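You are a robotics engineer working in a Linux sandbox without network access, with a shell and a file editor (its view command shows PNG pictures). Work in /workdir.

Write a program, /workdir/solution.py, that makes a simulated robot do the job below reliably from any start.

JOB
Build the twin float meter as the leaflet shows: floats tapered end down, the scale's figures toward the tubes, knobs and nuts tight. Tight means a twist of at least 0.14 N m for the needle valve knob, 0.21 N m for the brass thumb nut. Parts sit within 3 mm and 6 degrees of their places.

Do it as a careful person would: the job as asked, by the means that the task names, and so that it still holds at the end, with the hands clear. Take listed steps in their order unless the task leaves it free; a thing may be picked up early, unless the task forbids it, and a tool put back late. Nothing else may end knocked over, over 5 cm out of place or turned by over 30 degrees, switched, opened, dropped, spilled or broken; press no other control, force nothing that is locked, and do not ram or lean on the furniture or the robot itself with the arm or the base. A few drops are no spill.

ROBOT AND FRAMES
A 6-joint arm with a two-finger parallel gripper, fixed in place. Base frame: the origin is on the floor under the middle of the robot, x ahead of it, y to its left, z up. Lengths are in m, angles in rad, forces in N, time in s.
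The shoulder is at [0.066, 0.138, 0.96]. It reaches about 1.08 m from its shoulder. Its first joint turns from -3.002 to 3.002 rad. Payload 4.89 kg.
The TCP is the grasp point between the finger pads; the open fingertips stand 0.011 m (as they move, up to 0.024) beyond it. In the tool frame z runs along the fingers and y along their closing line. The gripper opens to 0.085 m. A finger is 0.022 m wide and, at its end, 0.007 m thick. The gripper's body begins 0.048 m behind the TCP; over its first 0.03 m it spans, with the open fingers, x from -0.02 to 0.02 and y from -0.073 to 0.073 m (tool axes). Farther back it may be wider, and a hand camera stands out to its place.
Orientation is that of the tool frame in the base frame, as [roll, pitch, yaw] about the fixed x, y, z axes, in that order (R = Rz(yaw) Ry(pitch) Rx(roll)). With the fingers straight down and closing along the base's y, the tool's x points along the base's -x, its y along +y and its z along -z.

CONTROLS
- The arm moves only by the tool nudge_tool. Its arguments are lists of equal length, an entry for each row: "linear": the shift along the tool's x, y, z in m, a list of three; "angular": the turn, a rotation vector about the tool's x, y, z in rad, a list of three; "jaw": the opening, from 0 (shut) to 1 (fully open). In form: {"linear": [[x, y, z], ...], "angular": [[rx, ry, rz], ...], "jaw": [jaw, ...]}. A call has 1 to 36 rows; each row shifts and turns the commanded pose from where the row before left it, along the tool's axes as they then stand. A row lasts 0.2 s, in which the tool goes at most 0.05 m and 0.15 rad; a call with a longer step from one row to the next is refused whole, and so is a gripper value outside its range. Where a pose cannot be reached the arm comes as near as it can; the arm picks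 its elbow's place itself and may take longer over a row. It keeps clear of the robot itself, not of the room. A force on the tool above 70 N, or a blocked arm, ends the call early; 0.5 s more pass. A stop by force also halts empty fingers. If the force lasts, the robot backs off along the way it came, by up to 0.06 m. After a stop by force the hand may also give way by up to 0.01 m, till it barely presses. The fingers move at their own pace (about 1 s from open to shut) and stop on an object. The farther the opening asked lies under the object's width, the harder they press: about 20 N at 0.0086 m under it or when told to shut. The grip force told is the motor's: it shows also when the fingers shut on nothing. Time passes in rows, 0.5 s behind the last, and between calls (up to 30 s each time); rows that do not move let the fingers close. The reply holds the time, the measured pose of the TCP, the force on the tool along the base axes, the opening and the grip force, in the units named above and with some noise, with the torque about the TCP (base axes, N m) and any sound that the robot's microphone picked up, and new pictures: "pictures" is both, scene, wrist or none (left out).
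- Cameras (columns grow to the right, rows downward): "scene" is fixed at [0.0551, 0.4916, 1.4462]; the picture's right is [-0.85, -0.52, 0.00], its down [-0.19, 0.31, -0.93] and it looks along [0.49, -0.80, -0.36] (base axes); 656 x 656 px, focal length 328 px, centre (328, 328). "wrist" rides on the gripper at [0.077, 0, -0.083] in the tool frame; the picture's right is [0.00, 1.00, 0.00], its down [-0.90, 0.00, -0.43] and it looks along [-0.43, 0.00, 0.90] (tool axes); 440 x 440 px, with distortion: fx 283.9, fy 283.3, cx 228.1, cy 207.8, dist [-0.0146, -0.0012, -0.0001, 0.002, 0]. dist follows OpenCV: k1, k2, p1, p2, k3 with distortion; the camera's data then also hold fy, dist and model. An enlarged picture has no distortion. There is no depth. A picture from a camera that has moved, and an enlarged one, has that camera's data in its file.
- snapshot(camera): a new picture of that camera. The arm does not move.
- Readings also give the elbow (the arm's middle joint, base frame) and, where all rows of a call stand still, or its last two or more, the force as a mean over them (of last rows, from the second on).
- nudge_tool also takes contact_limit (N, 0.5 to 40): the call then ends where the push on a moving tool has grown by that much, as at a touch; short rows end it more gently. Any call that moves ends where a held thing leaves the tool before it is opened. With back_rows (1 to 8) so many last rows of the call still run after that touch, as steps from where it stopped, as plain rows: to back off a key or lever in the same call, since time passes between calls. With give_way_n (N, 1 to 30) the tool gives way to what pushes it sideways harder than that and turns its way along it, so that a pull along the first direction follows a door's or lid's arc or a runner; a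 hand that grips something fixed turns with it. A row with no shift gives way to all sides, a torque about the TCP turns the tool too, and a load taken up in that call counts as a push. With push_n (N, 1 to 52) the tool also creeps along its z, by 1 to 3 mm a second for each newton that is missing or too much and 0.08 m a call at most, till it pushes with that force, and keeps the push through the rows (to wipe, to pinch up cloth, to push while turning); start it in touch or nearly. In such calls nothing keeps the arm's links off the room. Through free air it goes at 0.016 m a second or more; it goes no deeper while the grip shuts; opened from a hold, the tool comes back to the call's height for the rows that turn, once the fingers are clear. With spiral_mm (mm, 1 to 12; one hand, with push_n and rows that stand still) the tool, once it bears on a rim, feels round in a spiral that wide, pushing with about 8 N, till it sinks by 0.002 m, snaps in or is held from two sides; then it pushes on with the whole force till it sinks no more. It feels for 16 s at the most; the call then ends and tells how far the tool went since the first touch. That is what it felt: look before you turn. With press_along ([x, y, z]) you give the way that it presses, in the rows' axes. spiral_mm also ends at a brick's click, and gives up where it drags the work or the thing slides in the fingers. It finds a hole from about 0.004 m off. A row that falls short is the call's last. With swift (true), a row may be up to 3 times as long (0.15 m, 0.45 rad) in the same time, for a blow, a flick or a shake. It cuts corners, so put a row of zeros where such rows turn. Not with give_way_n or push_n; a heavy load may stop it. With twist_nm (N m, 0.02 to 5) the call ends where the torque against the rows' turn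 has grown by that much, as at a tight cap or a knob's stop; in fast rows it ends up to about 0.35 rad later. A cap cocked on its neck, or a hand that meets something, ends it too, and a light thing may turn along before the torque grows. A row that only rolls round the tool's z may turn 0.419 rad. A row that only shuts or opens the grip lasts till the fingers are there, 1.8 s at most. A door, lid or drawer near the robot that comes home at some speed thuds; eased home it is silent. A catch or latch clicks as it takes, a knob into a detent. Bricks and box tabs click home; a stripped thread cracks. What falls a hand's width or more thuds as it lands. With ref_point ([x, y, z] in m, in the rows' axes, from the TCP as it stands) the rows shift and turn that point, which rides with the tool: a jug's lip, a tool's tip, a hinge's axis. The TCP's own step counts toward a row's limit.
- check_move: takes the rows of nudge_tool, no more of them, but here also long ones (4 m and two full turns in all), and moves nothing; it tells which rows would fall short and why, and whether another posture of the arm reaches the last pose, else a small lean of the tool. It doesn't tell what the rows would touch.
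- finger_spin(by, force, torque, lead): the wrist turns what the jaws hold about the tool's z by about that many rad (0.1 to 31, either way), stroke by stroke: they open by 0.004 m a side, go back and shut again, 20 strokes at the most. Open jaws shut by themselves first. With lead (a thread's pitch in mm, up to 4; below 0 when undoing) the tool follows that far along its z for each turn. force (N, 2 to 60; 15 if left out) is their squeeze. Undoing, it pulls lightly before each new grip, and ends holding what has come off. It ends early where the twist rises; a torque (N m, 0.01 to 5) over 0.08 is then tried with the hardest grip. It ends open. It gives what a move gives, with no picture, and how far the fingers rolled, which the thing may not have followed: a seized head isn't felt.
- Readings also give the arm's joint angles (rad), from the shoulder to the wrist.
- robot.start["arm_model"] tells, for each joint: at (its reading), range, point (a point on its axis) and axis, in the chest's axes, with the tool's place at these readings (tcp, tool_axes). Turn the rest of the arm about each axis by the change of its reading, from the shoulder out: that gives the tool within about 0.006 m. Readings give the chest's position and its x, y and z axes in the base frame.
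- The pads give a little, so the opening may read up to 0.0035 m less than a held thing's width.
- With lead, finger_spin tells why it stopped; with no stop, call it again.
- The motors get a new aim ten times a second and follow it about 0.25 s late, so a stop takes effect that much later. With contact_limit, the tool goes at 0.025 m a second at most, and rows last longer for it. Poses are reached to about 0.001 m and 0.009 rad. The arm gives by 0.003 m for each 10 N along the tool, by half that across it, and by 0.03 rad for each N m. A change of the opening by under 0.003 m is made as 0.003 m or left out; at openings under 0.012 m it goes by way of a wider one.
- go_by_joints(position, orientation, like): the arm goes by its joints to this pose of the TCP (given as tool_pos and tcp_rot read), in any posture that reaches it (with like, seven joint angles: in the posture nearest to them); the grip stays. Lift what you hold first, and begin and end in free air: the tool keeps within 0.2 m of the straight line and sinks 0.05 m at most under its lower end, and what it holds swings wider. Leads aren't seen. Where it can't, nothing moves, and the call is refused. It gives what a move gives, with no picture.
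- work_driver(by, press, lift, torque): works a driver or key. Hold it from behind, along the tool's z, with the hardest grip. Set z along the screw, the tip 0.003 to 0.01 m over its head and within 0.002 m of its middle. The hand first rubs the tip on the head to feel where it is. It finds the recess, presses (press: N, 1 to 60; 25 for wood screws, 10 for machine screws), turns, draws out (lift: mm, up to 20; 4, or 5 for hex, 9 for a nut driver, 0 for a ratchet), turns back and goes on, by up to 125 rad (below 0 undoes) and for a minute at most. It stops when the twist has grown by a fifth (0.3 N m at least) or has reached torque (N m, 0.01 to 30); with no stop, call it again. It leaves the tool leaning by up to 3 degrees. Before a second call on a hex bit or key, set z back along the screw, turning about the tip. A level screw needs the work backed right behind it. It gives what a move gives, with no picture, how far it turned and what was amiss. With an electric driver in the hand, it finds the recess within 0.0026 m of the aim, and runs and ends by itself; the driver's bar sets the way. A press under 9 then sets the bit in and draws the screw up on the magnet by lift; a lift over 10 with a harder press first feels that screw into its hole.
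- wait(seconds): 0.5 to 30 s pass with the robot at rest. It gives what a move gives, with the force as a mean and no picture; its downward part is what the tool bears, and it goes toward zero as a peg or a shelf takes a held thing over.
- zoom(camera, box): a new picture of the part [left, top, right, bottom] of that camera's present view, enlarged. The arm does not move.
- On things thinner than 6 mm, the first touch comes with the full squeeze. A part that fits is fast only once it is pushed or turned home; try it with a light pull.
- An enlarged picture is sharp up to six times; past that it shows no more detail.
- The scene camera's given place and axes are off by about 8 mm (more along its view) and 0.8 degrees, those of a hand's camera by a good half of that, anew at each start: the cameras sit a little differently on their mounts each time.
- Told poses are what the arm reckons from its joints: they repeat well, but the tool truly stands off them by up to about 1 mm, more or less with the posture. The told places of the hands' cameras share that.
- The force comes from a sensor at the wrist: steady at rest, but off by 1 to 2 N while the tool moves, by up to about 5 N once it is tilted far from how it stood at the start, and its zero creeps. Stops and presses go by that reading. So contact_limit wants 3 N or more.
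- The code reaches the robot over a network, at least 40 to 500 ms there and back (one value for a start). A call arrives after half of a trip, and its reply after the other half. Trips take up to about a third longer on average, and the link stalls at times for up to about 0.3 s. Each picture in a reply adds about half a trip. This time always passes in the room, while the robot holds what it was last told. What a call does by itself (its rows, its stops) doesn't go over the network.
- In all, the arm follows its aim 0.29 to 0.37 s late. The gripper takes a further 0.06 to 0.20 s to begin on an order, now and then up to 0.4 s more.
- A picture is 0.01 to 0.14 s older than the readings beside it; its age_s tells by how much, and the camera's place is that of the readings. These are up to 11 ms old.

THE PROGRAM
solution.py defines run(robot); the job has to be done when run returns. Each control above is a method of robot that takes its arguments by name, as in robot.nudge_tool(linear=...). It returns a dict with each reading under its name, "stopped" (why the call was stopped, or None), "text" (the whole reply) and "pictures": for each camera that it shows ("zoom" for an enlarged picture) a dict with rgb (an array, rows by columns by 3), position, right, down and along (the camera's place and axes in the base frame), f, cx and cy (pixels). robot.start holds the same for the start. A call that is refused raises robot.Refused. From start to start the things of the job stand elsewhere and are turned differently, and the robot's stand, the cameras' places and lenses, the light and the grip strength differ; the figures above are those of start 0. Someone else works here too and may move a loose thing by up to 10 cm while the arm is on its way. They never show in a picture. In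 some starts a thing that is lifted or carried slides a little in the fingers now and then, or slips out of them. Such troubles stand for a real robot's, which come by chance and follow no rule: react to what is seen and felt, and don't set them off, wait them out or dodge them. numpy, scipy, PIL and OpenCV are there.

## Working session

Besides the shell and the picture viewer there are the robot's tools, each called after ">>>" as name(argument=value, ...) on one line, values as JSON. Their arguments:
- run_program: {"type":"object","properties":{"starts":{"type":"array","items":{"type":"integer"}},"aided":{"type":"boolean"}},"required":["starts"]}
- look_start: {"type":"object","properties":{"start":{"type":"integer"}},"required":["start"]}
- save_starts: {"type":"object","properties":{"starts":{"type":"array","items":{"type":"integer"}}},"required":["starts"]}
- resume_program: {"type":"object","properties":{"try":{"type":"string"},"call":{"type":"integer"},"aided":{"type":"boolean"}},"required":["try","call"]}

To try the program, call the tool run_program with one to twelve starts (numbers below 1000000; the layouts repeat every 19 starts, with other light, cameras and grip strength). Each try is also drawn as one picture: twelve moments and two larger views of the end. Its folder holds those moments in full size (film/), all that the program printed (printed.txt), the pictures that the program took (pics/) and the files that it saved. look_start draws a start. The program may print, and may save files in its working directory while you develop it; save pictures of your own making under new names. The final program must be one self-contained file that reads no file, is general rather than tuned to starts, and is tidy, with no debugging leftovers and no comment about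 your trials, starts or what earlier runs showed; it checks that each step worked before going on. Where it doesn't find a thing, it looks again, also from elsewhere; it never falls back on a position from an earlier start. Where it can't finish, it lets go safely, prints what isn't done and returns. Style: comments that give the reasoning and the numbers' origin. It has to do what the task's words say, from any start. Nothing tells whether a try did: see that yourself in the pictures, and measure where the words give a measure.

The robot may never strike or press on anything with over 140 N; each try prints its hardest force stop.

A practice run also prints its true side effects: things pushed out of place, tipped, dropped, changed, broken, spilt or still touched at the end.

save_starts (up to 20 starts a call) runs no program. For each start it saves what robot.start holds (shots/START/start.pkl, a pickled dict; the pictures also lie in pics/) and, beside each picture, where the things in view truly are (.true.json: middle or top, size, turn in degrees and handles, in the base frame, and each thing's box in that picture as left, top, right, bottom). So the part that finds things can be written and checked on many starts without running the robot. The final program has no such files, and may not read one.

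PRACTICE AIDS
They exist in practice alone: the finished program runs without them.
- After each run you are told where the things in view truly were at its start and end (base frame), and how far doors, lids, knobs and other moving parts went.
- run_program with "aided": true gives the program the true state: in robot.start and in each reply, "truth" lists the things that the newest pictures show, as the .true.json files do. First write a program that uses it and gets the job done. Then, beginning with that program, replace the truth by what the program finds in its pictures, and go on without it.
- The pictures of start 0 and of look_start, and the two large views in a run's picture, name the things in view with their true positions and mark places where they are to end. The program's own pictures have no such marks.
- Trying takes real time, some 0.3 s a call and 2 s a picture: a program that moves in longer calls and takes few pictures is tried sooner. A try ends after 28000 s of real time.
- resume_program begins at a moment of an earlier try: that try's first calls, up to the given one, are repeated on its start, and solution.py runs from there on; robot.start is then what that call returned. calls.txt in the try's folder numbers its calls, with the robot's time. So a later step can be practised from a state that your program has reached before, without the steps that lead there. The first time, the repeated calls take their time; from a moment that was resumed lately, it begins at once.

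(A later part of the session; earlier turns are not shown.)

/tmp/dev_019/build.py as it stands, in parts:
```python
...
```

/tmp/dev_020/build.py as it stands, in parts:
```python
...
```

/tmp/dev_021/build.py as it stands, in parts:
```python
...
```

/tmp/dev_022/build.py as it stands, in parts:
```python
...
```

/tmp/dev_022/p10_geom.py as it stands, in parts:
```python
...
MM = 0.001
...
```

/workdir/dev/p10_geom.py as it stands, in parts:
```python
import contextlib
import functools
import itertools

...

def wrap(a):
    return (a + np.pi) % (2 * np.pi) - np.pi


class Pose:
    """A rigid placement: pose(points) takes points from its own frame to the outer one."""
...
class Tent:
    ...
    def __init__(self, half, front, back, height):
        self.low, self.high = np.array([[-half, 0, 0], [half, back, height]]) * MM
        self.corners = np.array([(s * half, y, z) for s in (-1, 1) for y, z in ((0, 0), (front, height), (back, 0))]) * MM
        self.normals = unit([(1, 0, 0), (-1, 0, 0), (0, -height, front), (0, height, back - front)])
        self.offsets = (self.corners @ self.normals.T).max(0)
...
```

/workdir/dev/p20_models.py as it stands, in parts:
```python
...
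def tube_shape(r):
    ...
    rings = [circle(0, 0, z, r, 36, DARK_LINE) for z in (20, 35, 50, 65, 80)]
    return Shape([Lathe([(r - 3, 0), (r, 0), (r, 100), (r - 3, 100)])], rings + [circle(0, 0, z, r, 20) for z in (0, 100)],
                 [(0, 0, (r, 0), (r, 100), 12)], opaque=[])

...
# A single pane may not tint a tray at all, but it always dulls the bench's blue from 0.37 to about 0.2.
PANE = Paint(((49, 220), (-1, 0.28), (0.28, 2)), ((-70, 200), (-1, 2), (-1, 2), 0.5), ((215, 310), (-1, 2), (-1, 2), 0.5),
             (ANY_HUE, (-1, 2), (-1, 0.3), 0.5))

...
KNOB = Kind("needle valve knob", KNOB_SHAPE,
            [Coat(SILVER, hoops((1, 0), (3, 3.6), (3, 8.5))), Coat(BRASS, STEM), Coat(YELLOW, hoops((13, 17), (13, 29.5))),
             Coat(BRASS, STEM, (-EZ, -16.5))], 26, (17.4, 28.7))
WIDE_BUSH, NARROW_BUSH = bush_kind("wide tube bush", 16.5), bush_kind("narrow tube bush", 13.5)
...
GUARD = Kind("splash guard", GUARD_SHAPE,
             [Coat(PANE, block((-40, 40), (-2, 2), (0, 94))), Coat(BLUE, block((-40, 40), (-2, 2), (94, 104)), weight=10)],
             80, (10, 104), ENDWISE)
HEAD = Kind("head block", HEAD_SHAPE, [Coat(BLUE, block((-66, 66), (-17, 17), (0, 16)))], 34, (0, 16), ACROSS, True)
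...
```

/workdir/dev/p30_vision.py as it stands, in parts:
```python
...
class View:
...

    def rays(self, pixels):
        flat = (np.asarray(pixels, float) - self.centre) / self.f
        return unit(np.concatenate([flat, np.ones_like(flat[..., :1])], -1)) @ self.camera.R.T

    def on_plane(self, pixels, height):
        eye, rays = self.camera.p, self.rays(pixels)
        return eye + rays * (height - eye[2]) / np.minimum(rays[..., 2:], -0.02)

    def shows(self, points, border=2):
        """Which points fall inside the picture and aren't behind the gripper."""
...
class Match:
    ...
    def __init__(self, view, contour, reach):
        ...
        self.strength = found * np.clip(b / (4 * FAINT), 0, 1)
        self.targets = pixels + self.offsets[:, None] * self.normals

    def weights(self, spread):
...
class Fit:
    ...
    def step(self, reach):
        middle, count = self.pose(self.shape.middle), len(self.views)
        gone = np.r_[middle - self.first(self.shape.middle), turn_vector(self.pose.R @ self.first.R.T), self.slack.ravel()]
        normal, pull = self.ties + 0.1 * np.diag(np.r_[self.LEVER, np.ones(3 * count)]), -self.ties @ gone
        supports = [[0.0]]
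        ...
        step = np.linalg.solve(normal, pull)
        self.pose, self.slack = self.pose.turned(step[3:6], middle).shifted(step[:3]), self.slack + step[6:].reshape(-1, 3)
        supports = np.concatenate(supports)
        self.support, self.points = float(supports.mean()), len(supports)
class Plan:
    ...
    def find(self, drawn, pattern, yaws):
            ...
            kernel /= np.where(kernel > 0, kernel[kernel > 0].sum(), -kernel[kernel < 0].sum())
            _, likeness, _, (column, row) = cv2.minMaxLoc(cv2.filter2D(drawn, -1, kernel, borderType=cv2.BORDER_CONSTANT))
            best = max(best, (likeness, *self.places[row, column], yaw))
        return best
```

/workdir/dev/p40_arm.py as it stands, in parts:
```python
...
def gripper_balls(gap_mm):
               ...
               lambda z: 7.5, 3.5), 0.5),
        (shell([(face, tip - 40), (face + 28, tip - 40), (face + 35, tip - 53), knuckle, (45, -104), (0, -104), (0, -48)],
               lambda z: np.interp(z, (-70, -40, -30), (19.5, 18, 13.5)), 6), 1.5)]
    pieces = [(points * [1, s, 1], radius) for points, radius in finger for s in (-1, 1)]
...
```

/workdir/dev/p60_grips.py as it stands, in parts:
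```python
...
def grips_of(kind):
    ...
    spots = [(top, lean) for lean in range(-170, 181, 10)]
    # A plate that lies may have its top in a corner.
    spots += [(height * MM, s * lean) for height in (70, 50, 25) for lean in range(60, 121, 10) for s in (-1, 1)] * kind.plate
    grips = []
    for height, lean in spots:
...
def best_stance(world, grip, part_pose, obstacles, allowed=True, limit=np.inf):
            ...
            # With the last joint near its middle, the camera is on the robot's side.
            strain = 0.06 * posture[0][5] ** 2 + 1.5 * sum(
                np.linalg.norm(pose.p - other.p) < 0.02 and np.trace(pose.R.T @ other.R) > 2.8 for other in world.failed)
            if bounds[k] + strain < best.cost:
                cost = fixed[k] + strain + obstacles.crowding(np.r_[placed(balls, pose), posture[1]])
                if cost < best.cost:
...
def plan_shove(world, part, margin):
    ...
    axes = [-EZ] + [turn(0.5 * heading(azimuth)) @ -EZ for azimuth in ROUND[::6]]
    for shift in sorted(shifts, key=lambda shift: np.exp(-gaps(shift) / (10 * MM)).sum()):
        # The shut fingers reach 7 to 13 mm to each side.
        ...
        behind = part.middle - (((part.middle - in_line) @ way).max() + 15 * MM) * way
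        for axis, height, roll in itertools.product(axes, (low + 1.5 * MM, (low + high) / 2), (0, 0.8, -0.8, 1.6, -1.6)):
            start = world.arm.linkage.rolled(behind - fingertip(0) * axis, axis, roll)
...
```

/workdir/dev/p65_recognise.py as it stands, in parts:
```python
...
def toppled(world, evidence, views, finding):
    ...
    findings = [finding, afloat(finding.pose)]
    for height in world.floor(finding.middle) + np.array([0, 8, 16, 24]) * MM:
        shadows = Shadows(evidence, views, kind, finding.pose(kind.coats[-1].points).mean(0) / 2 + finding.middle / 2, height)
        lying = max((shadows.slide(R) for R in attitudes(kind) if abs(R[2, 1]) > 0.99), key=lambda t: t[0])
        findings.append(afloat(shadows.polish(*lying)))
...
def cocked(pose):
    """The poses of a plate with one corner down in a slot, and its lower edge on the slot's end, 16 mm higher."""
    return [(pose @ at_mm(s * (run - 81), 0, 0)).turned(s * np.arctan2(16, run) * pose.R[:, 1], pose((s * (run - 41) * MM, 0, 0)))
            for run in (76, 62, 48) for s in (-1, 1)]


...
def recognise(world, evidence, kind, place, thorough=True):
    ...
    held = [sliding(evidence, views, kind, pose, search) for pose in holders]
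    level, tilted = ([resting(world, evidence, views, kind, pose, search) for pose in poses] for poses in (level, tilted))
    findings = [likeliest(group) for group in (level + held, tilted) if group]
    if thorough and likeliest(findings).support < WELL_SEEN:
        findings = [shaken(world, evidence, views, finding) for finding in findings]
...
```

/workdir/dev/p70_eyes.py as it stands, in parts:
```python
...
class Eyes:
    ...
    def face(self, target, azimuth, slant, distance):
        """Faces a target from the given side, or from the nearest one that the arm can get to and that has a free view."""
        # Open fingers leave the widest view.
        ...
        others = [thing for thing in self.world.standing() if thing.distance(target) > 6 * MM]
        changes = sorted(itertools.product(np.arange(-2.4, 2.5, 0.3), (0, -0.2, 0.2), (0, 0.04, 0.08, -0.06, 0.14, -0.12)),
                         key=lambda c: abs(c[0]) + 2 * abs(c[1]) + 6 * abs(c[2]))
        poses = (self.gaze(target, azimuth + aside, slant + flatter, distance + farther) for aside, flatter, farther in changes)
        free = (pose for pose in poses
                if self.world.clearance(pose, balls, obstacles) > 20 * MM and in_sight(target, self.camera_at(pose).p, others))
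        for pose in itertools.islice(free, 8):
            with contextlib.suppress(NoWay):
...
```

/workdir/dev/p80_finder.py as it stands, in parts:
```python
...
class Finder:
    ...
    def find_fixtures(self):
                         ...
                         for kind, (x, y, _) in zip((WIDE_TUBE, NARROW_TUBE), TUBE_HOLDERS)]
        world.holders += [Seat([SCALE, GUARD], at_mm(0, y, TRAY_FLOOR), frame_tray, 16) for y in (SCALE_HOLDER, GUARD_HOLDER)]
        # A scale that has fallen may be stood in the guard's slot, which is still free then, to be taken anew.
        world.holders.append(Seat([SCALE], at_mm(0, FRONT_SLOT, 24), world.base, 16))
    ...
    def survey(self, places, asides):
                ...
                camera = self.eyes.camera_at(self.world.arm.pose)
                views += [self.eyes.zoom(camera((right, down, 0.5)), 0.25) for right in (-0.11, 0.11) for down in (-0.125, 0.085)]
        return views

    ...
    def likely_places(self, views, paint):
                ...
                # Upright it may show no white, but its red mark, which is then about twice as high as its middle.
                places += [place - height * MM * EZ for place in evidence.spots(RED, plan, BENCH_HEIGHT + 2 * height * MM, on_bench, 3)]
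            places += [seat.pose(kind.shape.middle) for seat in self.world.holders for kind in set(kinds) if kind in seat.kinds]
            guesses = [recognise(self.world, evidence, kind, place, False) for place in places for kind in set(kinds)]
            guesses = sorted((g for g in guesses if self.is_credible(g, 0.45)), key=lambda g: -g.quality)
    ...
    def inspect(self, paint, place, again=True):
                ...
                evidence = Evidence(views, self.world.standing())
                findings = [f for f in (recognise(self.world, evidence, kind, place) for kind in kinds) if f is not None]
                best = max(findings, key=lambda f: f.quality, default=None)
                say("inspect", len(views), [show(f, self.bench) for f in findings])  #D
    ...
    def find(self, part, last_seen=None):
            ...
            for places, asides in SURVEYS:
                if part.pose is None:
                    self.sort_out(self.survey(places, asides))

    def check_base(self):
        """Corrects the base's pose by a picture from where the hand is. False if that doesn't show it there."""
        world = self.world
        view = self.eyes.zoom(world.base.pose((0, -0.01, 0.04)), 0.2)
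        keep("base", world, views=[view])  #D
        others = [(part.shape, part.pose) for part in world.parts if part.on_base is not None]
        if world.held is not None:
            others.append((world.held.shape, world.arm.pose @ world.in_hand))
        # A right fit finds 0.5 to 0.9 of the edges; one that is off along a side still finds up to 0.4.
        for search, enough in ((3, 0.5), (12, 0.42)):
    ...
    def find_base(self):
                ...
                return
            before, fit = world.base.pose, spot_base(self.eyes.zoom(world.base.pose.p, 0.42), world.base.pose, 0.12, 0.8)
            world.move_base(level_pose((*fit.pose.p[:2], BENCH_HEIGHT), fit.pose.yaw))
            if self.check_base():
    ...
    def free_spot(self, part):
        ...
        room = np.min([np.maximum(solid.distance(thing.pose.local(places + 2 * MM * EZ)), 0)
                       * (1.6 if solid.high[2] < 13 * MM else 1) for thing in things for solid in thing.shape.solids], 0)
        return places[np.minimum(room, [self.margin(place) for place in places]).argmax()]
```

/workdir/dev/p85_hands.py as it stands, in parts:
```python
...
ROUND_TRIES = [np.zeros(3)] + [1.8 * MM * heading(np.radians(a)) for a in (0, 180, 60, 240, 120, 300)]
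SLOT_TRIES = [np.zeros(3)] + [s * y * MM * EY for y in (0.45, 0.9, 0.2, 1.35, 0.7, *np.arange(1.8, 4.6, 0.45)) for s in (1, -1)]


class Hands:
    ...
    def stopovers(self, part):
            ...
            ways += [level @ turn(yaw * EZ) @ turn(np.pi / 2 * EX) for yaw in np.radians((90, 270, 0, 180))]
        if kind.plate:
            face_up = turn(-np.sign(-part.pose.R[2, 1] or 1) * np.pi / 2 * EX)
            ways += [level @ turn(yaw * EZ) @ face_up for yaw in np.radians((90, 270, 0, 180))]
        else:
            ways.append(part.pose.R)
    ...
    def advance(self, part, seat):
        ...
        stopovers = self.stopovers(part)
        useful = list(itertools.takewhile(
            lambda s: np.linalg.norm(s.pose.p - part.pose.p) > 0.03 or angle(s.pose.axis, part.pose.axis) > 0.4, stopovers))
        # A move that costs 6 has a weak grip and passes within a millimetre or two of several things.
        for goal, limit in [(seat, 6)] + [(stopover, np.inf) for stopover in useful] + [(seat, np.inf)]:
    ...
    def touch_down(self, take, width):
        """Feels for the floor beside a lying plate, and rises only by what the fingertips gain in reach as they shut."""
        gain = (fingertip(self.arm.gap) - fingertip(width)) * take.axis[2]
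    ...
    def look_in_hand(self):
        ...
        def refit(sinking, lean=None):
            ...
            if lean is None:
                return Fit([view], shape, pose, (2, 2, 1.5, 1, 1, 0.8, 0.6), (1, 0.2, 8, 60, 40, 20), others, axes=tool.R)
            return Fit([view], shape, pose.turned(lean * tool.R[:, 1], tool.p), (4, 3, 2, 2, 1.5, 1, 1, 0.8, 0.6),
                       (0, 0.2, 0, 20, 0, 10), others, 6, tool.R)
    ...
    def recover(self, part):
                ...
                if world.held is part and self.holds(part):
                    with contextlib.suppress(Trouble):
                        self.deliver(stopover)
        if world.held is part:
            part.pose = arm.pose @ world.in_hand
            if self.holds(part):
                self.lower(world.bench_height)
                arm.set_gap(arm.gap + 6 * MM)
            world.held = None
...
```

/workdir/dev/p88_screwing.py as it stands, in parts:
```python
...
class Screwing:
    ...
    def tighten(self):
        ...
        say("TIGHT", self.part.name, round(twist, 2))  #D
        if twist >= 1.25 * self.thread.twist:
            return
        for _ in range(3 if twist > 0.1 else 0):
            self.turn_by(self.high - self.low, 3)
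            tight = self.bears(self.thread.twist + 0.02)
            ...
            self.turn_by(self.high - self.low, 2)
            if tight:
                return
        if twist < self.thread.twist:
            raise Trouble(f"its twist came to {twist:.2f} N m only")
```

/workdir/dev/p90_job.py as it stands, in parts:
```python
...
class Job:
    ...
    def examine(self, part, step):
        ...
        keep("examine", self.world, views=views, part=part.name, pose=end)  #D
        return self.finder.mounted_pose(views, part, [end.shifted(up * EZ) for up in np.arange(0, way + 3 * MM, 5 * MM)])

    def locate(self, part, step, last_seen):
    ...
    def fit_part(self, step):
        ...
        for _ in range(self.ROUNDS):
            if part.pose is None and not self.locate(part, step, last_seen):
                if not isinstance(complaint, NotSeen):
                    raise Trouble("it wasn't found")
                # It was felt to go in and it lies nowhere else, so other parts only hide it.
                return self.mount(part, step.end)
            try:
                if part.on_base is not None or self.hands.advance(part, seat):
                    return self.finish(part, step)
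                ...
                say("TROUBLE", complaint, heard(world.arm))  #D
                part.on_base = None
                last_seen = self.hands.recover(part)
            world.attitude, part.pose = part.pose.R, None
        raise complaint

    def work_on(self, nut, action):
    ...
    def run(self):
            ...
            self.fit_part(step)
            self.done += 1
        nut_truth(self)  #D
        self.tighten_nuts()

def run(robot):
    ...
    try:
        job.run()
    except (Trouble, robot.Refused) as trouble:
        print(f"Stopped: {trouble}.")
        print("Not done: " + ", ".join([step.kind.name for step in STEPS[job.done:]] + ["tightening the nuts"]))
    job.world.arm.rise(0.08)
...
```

```bash
cd /workdir && cat > /tmp/e.py <<'EOF'
exec(open('/workdir/dev/sub.py').read())
sub('p10_geom.py',
('''import contextlib
import functools
''','''"""Builds the twin float meter in the leaflet's order, by sight and by feel.

1. The scene camera shows where the bench is. From above it the wrist camera finds the meter's
   base and is calibrated on it; then it finds the leaflet, the trays and the loose parts, first
   by their paints and then by fitting their shapes to the edges in close pictures.
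2. For each part a grip is planned that suits both the way it lies and its seat. Where none does,
   the part is set down on the way and taken anew.
3. The part is looked at again before it is taken, in the fingers and once it is in. The last
   millimetres into a seat are felt.
4. Knobs and nuts are screwed down in strokes, and tightened by the wrist's torque reading.
5. When a part has been moved, has slipped or has fallen, it is looked for anew.

Lengths are in m, but the sizes of things are written in mm. Angles are in rad.
"""
import contextlib
import functools
'''),
('''def wrap(a):
    return (a + np.pi) % (2 * np.pi) - np.pi


''',''),
('''        self.corners = np.array([(s * half, y, z) for s in (-1, 1) for y, z in ((0, 0), (front, height), (back, 0))]) * MM
''','''        gable = (0, 0), (front, height), (back, 0)
        self.corners = np.array([(s * half, y, z) for s in (-1, 1) for y, z in gable]) * MM
'''))
sub('p20_models.py',
('''    return Shape([Lathe([(r - 3, 0), (r, 0), (r, 100), (r - 3, 100)])], rings + [circle(0, 0, z, r, 20) for z in (0, 100)],
''','''    ends = [circle(0, 0, z, r, 20) for z in (0, 100)]
    return Shape([Lathe([(r - 3, 0), (r, 0), (r, 100), (r - 3, 100)])], rings + ends,
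'''),
('''((-70, 200), (-1, 2), (-1, 2), 0.5), ((215, 310), (-1, 2), (-1, 2), 0.5),
             (ANY_HUE,''','''((-70, 200), (-1, 2), (-1, 2), 0.5),
             ((215, 310), (-1, 2), (-1, 2), 0.5), (ANY_HUE,'''),
('''Coat(BRASS, STEM), Coat(YELLOW, hoops((13, 17), (13, 29.5))),
             Coat(BRASS, STEM, (-EZ, -16.5))]''','''Coat(BRASS, STEM),
             Coat(YELLOW, hoops((13, 17), (13, 29.5))), Coat(BRASS, STEM, (-EZ, -16.5))]'''),
('''(0, 94))), Coat(BLUE, block((-40, 40), (-2, 2), (94, 104)), weight=10)],
             80, (10, 104), ENDWISE)''','''(0, 94))),
              Coat(BLUE, block((-40, 40), (-2, 2), (94, 104)), weight=10)], 80, (10, 104), ENDWISE)'''))
sub('p30_vision.py',
('''    def rays(self, pixels):
        flat = (np.asarray(pixels, float) - self.centre) / self.f
        return unit(np.concatenate([flat, np.ones_like(flat[..., :1])], -1)) @ self.camera.R.T

    def on_plane(self, pixels, height):
        eye, rays = self.camera.p, self.rays(pixels)
        return eye + rays * (height - eye[2]) / np.minimum(rays[..., 2:], -0.02)

''',''),
('''        self.targets = pixels + self.offsets[:, None] * self.normals
''',''),
('''turn_vector(self.pose.R @ self.first.R.T), self.slack.ravel()]''','''turn_vector(self.pose.R @ self.first.R.T),
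                     self.slack.ravel()]'''),
('''        self.pose, self.slack = self.pose.turned(step[3:6], middle).shifted(step[:3]), self.slack + step[6:].reshape(-1, 3)
''','''        self.pose = self.pose.turned(step[3:6], middle).shifted(step[:3])
        self.slack = self.slack + step[6:].reshape(-1, 3)
'''),
('''            _, likeness, _, (column, row) = cv2.minMaxLoc(cv2.filter2D(drawn, -1, kernel, borderType=cv2.BORDER_CONSTANT))
''','''            response = cv2.filter2D(drawn, -1, kernel, borderType=cv2.BORDER_CONSTANT)
            _, likeness, _, (column, row) = cv2.minMaxLoc(response)
'''))
sub('p40_arm.py',
('''(face + 35, tip - 53), knuckle, (45, -104), (0, -104), (0, -48)],
               lambda z:''','''(face + 35, tip - 53), knuckle,
                (45, -104), (0, -104), (0, -48)], lambda z:'''))
sub('p60_grips.py',
('''    # A plate that lies may have its top in a corner.
    spots += [(height * MM, s * lean) for height in (70, 50, 25) for lean in range(60, 121, 10) for s in (-1, 1)] * kind.plate
''','''    if kind.plate:
        # A plate that lies may have its top in a corner.
        spots += [(height * MM, s * lean) for height in (70, 50, 25) for lean in range(60, 121, 10) for s in (-1, 1)]
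'''),
('''            strain = 0.06 * posture[0][5] ** 2 + 1.5 * sum(
                np.linalg.norm(pose.p - other.p) < 0.02 and np.trace(pose.R.T @ other.R) > 2.8 for other in world.failed)
''','''            strain = 0.06 * posture[0][5] ** 2
            strain += 1.5 * sum(np.linalg.norm(pose.p - other.p) < 0.02 and np.trace(pose.R.T @ other.R) > 2.8
                                for other in world.failed)
'''),
('''    for shift in sorted(shifts, key''','''    heights = low + 1.5 * MM, (low + high) / 2
    for shift in sorted(shifts, key'''),
('''itertools.product(axes, (low + 1.5 * MM, (low + high) / 2), (0,''','''itertools.product(axes, heights, (0,'''))
sub('p65_recognise.py',
('''    for height in world.floor(finding.middle) + np.array([0, 8, 16, 24]) * MM:
        shadows = Shadows(evidence, views, kind, finding.pose(kind.coats[-1].points).mean(0) / 2 + finding.middle / 2, height)
''','''    place = (finding.pose(kind.coats[-1].points).mean(0) + finding.middle) / 2
    for height in world.floor(finding.middle) + np.array([0, 8, 16, 24]) * MM:
        shadows = Shadows(evidence, views, kind, place, height)
'''),
('''    return [(pose @ at_mm(s * (run - 81), 0, 0)).turned(s * np.arctan2(16, run) * pose.R[:, 1], pose((s * (run - 41) * MM, 0, 0)))
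            for run in (76, 62, 48) for s in (-1, 1)]
''','''    return [pose @ at_mm(s * (run - 41), 0, 0) @ Pose(R=turn(s * np.arctan2(16, run) * EY)) @ at_mm(-s * 40, 0, 0)
            for run in (76, 62, 48) for s in (-1, 1)]
'''),
('''    level, tilted = ([resting(world, evidence, views, kind, pose, search) for pose in poses] for poses in (level, tilted))
''','''    level, tilted = ([resting(world, evidence, views, kind, pose, search) for pose in poses]
                     for poses in (level, tilted))
'''))
sub('p70_eyes.py',
('''"""Faces a target from the given side, or from the nearest one that the arm can get to and that has a free view."""''','''"""Faces a target from the given side, or from the nearest one that is within reach and has a free view."""'''),
('''        changes = sorted(itertools.product(np.arange(-2.4, 2.5, 0.3), (0, -0.2, 0.2), (0, 0.04, 0.08, -0.06, 0.14, -0.12)),
                         key=lambda c: abs(c[0]) + 2 * abs(c[1]) + 6 * abs(c[2]))
        poses = (self.gaze(target, azimuth + aside, slant + flatter, distance + farther) for aside, flatter, farther in changes)
        free = (pose for pose in poses
                if self.world.clearance(pose, balls, obstacles) > 20 * MM and in_sight(target, self.camera_at(pose).p, others))
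''','''        changes = itertools.product(np.arange(-2.4, 2.5, 0.3), (0, -0.2, 0.2), (0, 0.04, 0.08, -0.06, 0.14, -0.12))
        poses = (self.gaze(target, azimuth + aside, slant + flatter, distance + farther)
                 for aside, flatter, farther in sorted(changes, key=lambda change: np.abs(change) @ (1, 2, 6)))
        free = (pose for pose in poses if self.world.clearance(pose, balls, obstacles) > 20 * MM
                and in_sight(target, self.camera_at(pose).p, others))
'''))
sub('p80_finder.py',
('''frame_tray, 16) for y in (SCALE_HOLDER, GUARD_HOLDER)]''','''frame_tray, 16)
                          for y in (SCALE_HOLDER, GUARD_HOLDER)]'''),
('''0.25) for right in (-0.11, 0.11) for down''','''0.25)
                          for right in (-0.11, 0.11) for down'''),
('''                places += [place - height * MM * EZ for place in evidence.spots(RED, plan, BENCH_HEIGHT + 2 * height * MM, on_bench, 3)]
            places += [seat.pose(kind.shape.middle) for seat in self.world.holders for kind in set(kinds) if kind in seat.kinds]
''','''                marks = evidence.spots(RED, plan, BENCH_HEIGHT + 2 * height * MM, on_bench, 3)
                places += [mark - height * MM * EZ for mark in marks]
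            places += [seat.pose(kind.shape.middle)
                       for seat in self.world.holders for kind in set(kinds) if kind in seat.kinds]
'''),
('''                findings = [f for f in (recognise(self.world, evidence, kind, place) for kind in kinds) if f is not None]
''','''                findings = list(filter(None, (recognise(self.world, evidence, kind, place) for kind in kinds)))
'''),
('''            before, fit = world.base.pose, spot_base(self.eyes.zoom(world.base.pose.p, 0.42), world.base.pose, 0.12, 0.8)
''','''            before = world.base.pose
            fit = spot_base(self.eyes.zoom(before.p, 0.42), before, 0.12, 0.8)
'''),
('''                       * (1.6 if solid.high[2] < 13 * MM else 1) for thing in things for solid in thing.shape.solids], 0)
''','''                       * (1.6 if solid.high[2] < 13 * MM else 1)
                       for thing in things for solid in thing.shape.solids], 0)
'''))
sub('p85_hands.py',
('''SLOT_TRIES = [np.zeros(3)] + [s * y * MM * EY for y in (0.45, 0.9, 0.2, 1.35, 0.7, *np.arange(1.8, 4.6, 0.45)) for s in (1, -1)]
''','''SLOT_TRIES = [np.zeros(3)] + [s * y * MM * EY
                              for y in (0.45, 0.9, 0.2, 1.35, 0.7, *np.arange(1.8, 4.6, 0.45)) for s in (1, -1)]
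'''),
('''        useful = list(itertools.takewhile(
            lambda s: np.linalg.norm(s.pose.p - part.pose.p) > 0.03 or angle(s.pose.axis, part.pose.axis) > 0.4, stopovers))
''','''        # Only those help that are better than where it is.
        useful = list(itertools.takewhile(lambda s: np.linalg.norm(s.pose.p - part.pose.p) > 0.03
                                          or angle(s.pose.axis, part.pose.axis) > 0.4, stopovers))
'''),
('''"""Feels for the floor beside a lying plate, and rises only by what the fingertips gain in reach as they shut."""''',
 '''"""Feels for the floor beside a lying plate, and rises only by the reach that the fingers gain as they shut."""'''),
('''(1, 0.2, 8, 60, 40, 20), others, axes=tool.R)''','''(1, 0.2, 8, 60, 40, 20),
                           others, axes=tool.R)'''),
('''                self.lower(world.bench_height)
''','''                with contextlib.suppress(Trouble):
                    self.lower(world.bench_height)
'''))
sub('p88_screwing.py',
('''        if twist >= 1.25 * self.thread.twist:
            return
        for _ in range(3 if twist > 0.1 else 0):
''','''        for _ in range(3 if 0.1 < twist < 1.25 * self.thread.twist else 0):
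'''),
('''            if tight:
                return
        if twist < self.thread.twist:
            raise Trouble(f"its twist came to {twist:.2f} N m only")
''','''            if tight:
                twist = max(twist, self.thread.twist + 0.02)
                break
        if twist < self.thread.twist:
            raise Trouble(f"its twist came to {twist:.2f} N m only")
        print(f"{self.part.name}: tight, at {twist:.2f} N m")
'''))
sub('p90_job.py',
('''        return self.finder.mounted_pose(views, part, [end.shifted(up * EZ) for up in np.arange(0, way + 3 * MM, 5 * MM)])
''','''        poses = [end.shifted(up * EZ) for up in np.arange(0, way + 3 * MM, 5 * MM)]
        return self.finder.mounted_pose(views, part, poses)
'''),
('''            if part.pose is None and not self.locate(part, step, last_seen):
                if not isinstance(complaint, NotSeen):
                    raise Trouble("it wasn't found")
                # It was felt to go in and it lies nowhere else, so other parts only hide it.
                return self.mount(part, step.end)
            try:
                if part.on_base''','''            try:
                if part.pose is None and not self.locate(part, step, last_seen):
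                    break
                if part.on_base'''),
('''                part.on_base = None
                last_seen = self.hands.recover(part)
            world.attitude, part.pose = part.pose.R, None
        raise complaint
''','''                if part.pose is None:
                    continue
                part.on_base = None
                last_seen = self.hands.recover(part)
            world.attitude, part.pose = part.pose.R, None
        else:
            raise complaint
        if not isinstance(complaint, NotSeen):
            raise Trouble(f"the {part.name} wasn't found")
        # It was felt to go in and it lies nowhere else, so other parts only hide it.
        self.mount(part, step.end)
'''),
('''            self.done += 1
''','''            self.done += 1
            print(f"{step.kind.name}: in place")
'''),
('''        job.run()
    except (Trouble, robot.Refused) as trouble:
        print(f"Stopped: {trouble}.")
        print("Not done: " + ", ".join([step.kind.name for step in STEPS[job.done:]] + ["tightening the nuts"]))
''','''        job.run()
        print("The meter is built.")
    except (Trouble, robot.Refused) as trouble:
        print(f"Stopped: {trouble}.")
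        print("Not done: " + ", ".join([step.kind.name for step in STEPS[job.done:]] + ["tightening the nuts"]))
        if job.world.held is not None:
            job.hands.recover(job.world.held)
'''))
EOF
python3 /tmp/e.py; python3 dev/build.py final && python3 dev/lint.py v; cat > /tmp/a.py <<'EOF'
exec(open('/workdir/dev/vv.py').read())
P=Pose((0.1,0.2,0.3),turn([0,0,0.7]))
old=[(P @ at_mm(s * (run - 81), 0, 0)).turned(s * np.arctan2(16, run) * P.R[:, 1], P((s * (run - 41) * MM, 0, 0))) for run in (76, 62, 48) for s in (-1, 1)]
print([np.abs(a.p-b.p).max()+np.abs(a.R-b.R).max() for a,b in zip(old,cocked(P))])
EOF
python3 /tmp/a.py; grep -n "\.rays(" solution.py; sed -n '/^class Job/,$p' solution.py
```

```text
2654 lines
undefined []
unused ['_']
unused attrs []
0 long lines
[np.float64(1.3877787807814457e-16), np.float64(1.3877787807814457e-16), np.float64(5.629232126040834e-17), np.float64(5.629232126040834e-17), np.float64(4.5579919808445475e-17), np.float64(4.5579919808445475e-17)]
class Job:
    ROUNDS = 12  # moves and new attempts for one part

    def __init__(self, robot):
        self.world = World(robot)
        self.world.parts = [Part(step.kind) for step in STEPS]
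        self.finder = Finder(self.world)
        self.hands = Hands(self.world, self.finder)
        self.done = 0

    def mount(self, part, pose):
        part.on_base = pose
        self.world.move_base(self.world.base.pose)

    def is_down(self, pose, step, slack=0.0):
        return pose is not None and self.world.base.pose.local(pose.p)[2] - step.end.p[2] < TOLERANCE + slack

    def glance(self, part, step):
        """The pose in which the part shows at its end place, from where the hand is, if it does."""
        end = self.world.base.pose @ step.end
        view = self.finder.eyes.zoom(end(part.shape.middle), part.shape.size + 0.03)
        return self.finder.mounted_pose([view], part, [end])

    def examine(self, part, step):
        """The pose at or above its end place in which close looks from two sides show the part, if they do."""
        self.finder.find_base()
        end = self.world.base.pose @ step.end
        way = step.release.p[2] + step.depth * MM - step.end.p[2]
        views = []
        for aside in (0.6, -0.6):
            with contextlib.suppress(NoWay):
                views.append(self.finder.eyes.look(end(part.shape.middle) + way / 2 * EZ, part.shape.size + way + 0.03,
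                                                   self.finder.front + aside, 0.8, 0.32))
        poses = [end.shifted(up * EZ) for up in np.arange(0, way + 3 * MM, 5 * MM)]
        return self.finder.mounted_pose(views, part, poses)

    def locate(self, part, step, last_seen):
        """Finds a part anew, if it can. Lost at its seat, it may have gone in, wholly or part of the way."""
        end = self.world.base.pose @ step.end
        near = last_seen is not None and np.linalg.norm((last_seen - end.p)[:2]) < 0.04
        part.pose = self.examine(part, step) if near else None
        if self.is_down(part.pose, step, THREADS[part.kind].travel if part.kind in THREADS else 0):
            self.mount(part, step.end)
        elif part.pose is None:
            self.finder.find(part, last_seen)
        return part.pose is not None

    def finish(self, part, step):
        if part.kind in THREADS:
            self.mount(part, step.release)
            with Screwing(self.hands, part) as screwing:
                screwing.screw_in()
                if part.kind is KNOB:
                    screwing.tighten()
        self.mount(part, step.end)
        if not any(self.is_down(look(part, step), step) for look in (self.glance, self.examine)):
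            raise NotSeen("it isn't seen in its place")

    def fit_part(self, step):
        world, seat = self.world, Seat([step.kind], step.release, self.world.base, step.depth)
        part = min((p for p in world.parts if p.kind is step.kind and p.on_base is None),
                   key=lambda p: np.inf if p.pose is None else np.linalg.norm(p.middle - seat.pose.p))
        last_seen, complaint = None, Trouble("it took too many moves")
        world.attitude = world.base.pose.R
        for _ in range(self.ROUNDS):
            try:
                if part.pose is None and not self.locate(part, step, last_seen):
                    break
                if part.on_base is not None or self.hands.advance(part, seat):
                    return self.finish(part, step)
                last_seen = part.middle
            except Trouble as trouble:
                complaint = trouble
                print(f"{part.name}: {complaint}")
                if part.pose is None:
                    continue
                part.on_base = None
                last_seen = self.hands.recover(part)
            world.attitude, part.pose = part.pose.R, None
        else:
            raise complaint
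        if not isinstance(complaint, NotSeen):
            raise Trouble(f"the {part.name} wasn't found")
        # It was felt to go in and it lies nowhere else, so other parts only hide it.
        self.mount(part, step.end)

    def work_on(self, nut, action):
        for attempts_left in (2, 1, 0):
            try:
                with Screwing(self.hands, nut) as screwing:
                    return action(screwing)
            except Trouble as trouble:
                print(f"{nut.name}: {trouble}")
                self.world.arm.rise(STANDOFF)
                if not attempts_left:
                    raise

    def tighten_nuts(self):
        """One nut alone would lever the head up over the nearer tube, so they are drawn down by turns."""
        first, second = (part for part in self.world.parts if part.kind is NUT)
        for nut in (first, second):
            self.work_on(nut, lambda screwing: screwing.wring(0.1))
        for nut in (first, second, first):
            self.work_on(nut, Screwing.tighten)

    def run(self):
        self.finder.find_fixtures()
        for step in STEPS:
            self.fit_part(step)
            self.done += 1
            print(f"{step.kind.name}: in place")
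        self.tighten_nuts()


def run(robot):
    job = Job(robot)
    try:
        job.run()
        print("The meter is built.")
    except (Trouble, robot.Refused) as trouble:
        print(f"Stopped: {trouble}.")
        print("Not done: " + ", ".join([step.kind.name for step in STEPS[job.done:]] + ["tightening the nuts"]))
        if job.world.held is not None:
            job.hands.recover(job.world.held)
    job.world.arm.rise(0.08)
```

```bash
cd /workdir; ls; ls dev; ls runs | tail -20; wc -l solution.py
```

```text
data
dev
pics
runs
shots
solution.py
start0
base0.py
build.py
collect.py
data.py
ev.py
fitbase.py
fitparts.py
lib.py
lint.py
mkresume.py
mont.py
nut.sh
old
p10_geom.py
p20_models.py
p30_vision.py
p40_arm.py
p50_world.py
p60_grips.py
p65_recognise.py
p70_eyes.py
p75_fixtures.py
p80_finder.py
p85_hands.py
p88_screwing.py
p90_job.py
sub.py
summ.py
t1.py
t10.py
t11.py
t12.py
t13.py
t14.py
t15.py
t16.py
t17.py
t18.py
t19.py
t2.py
t3.py
t4.py
t5.py
t6.py
t7.py
t8.py
t9.py
u1.py
u2.py
u3.py
u4.py
v1.py
v2.py
v3.py
v4.py
v5.py
v6.py
v7.py
vv.py
w1.py
w2.py
w3.py
w4.py
w5.py
x1.py
x2.py
x_common.py
x_dbg.py
x_drop.py
x_exam.py
x_exp.py
x_layout.py
x_nut.py
x_plates.py
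x_set.py
x_short.py
x_state.py
x_undo.py
y1.py
y2.py
y3.py
y4.py
z1.py
z3.py
019_start6
019_start8
021_start101
021_start102
021_start107
021_start96
021_start97
021_start99
022_start114
022_start118
022_start120
022_start122
022_start126
022_start127
023_start1007
023_start1010
023_start1011
023_start1012
023_start1013
023_start1015
2654 solution.py
```

```bash
cd /workdir; cp solution.py /tmp/final_024.py; cp -r dev /tmp/dev_024; python3 dev/build.py; python3 -c "import ast;ast.parse(open('solution.py').read())"; wc -l solution.py
```

```text
2764 lines
2764 solution.py
```

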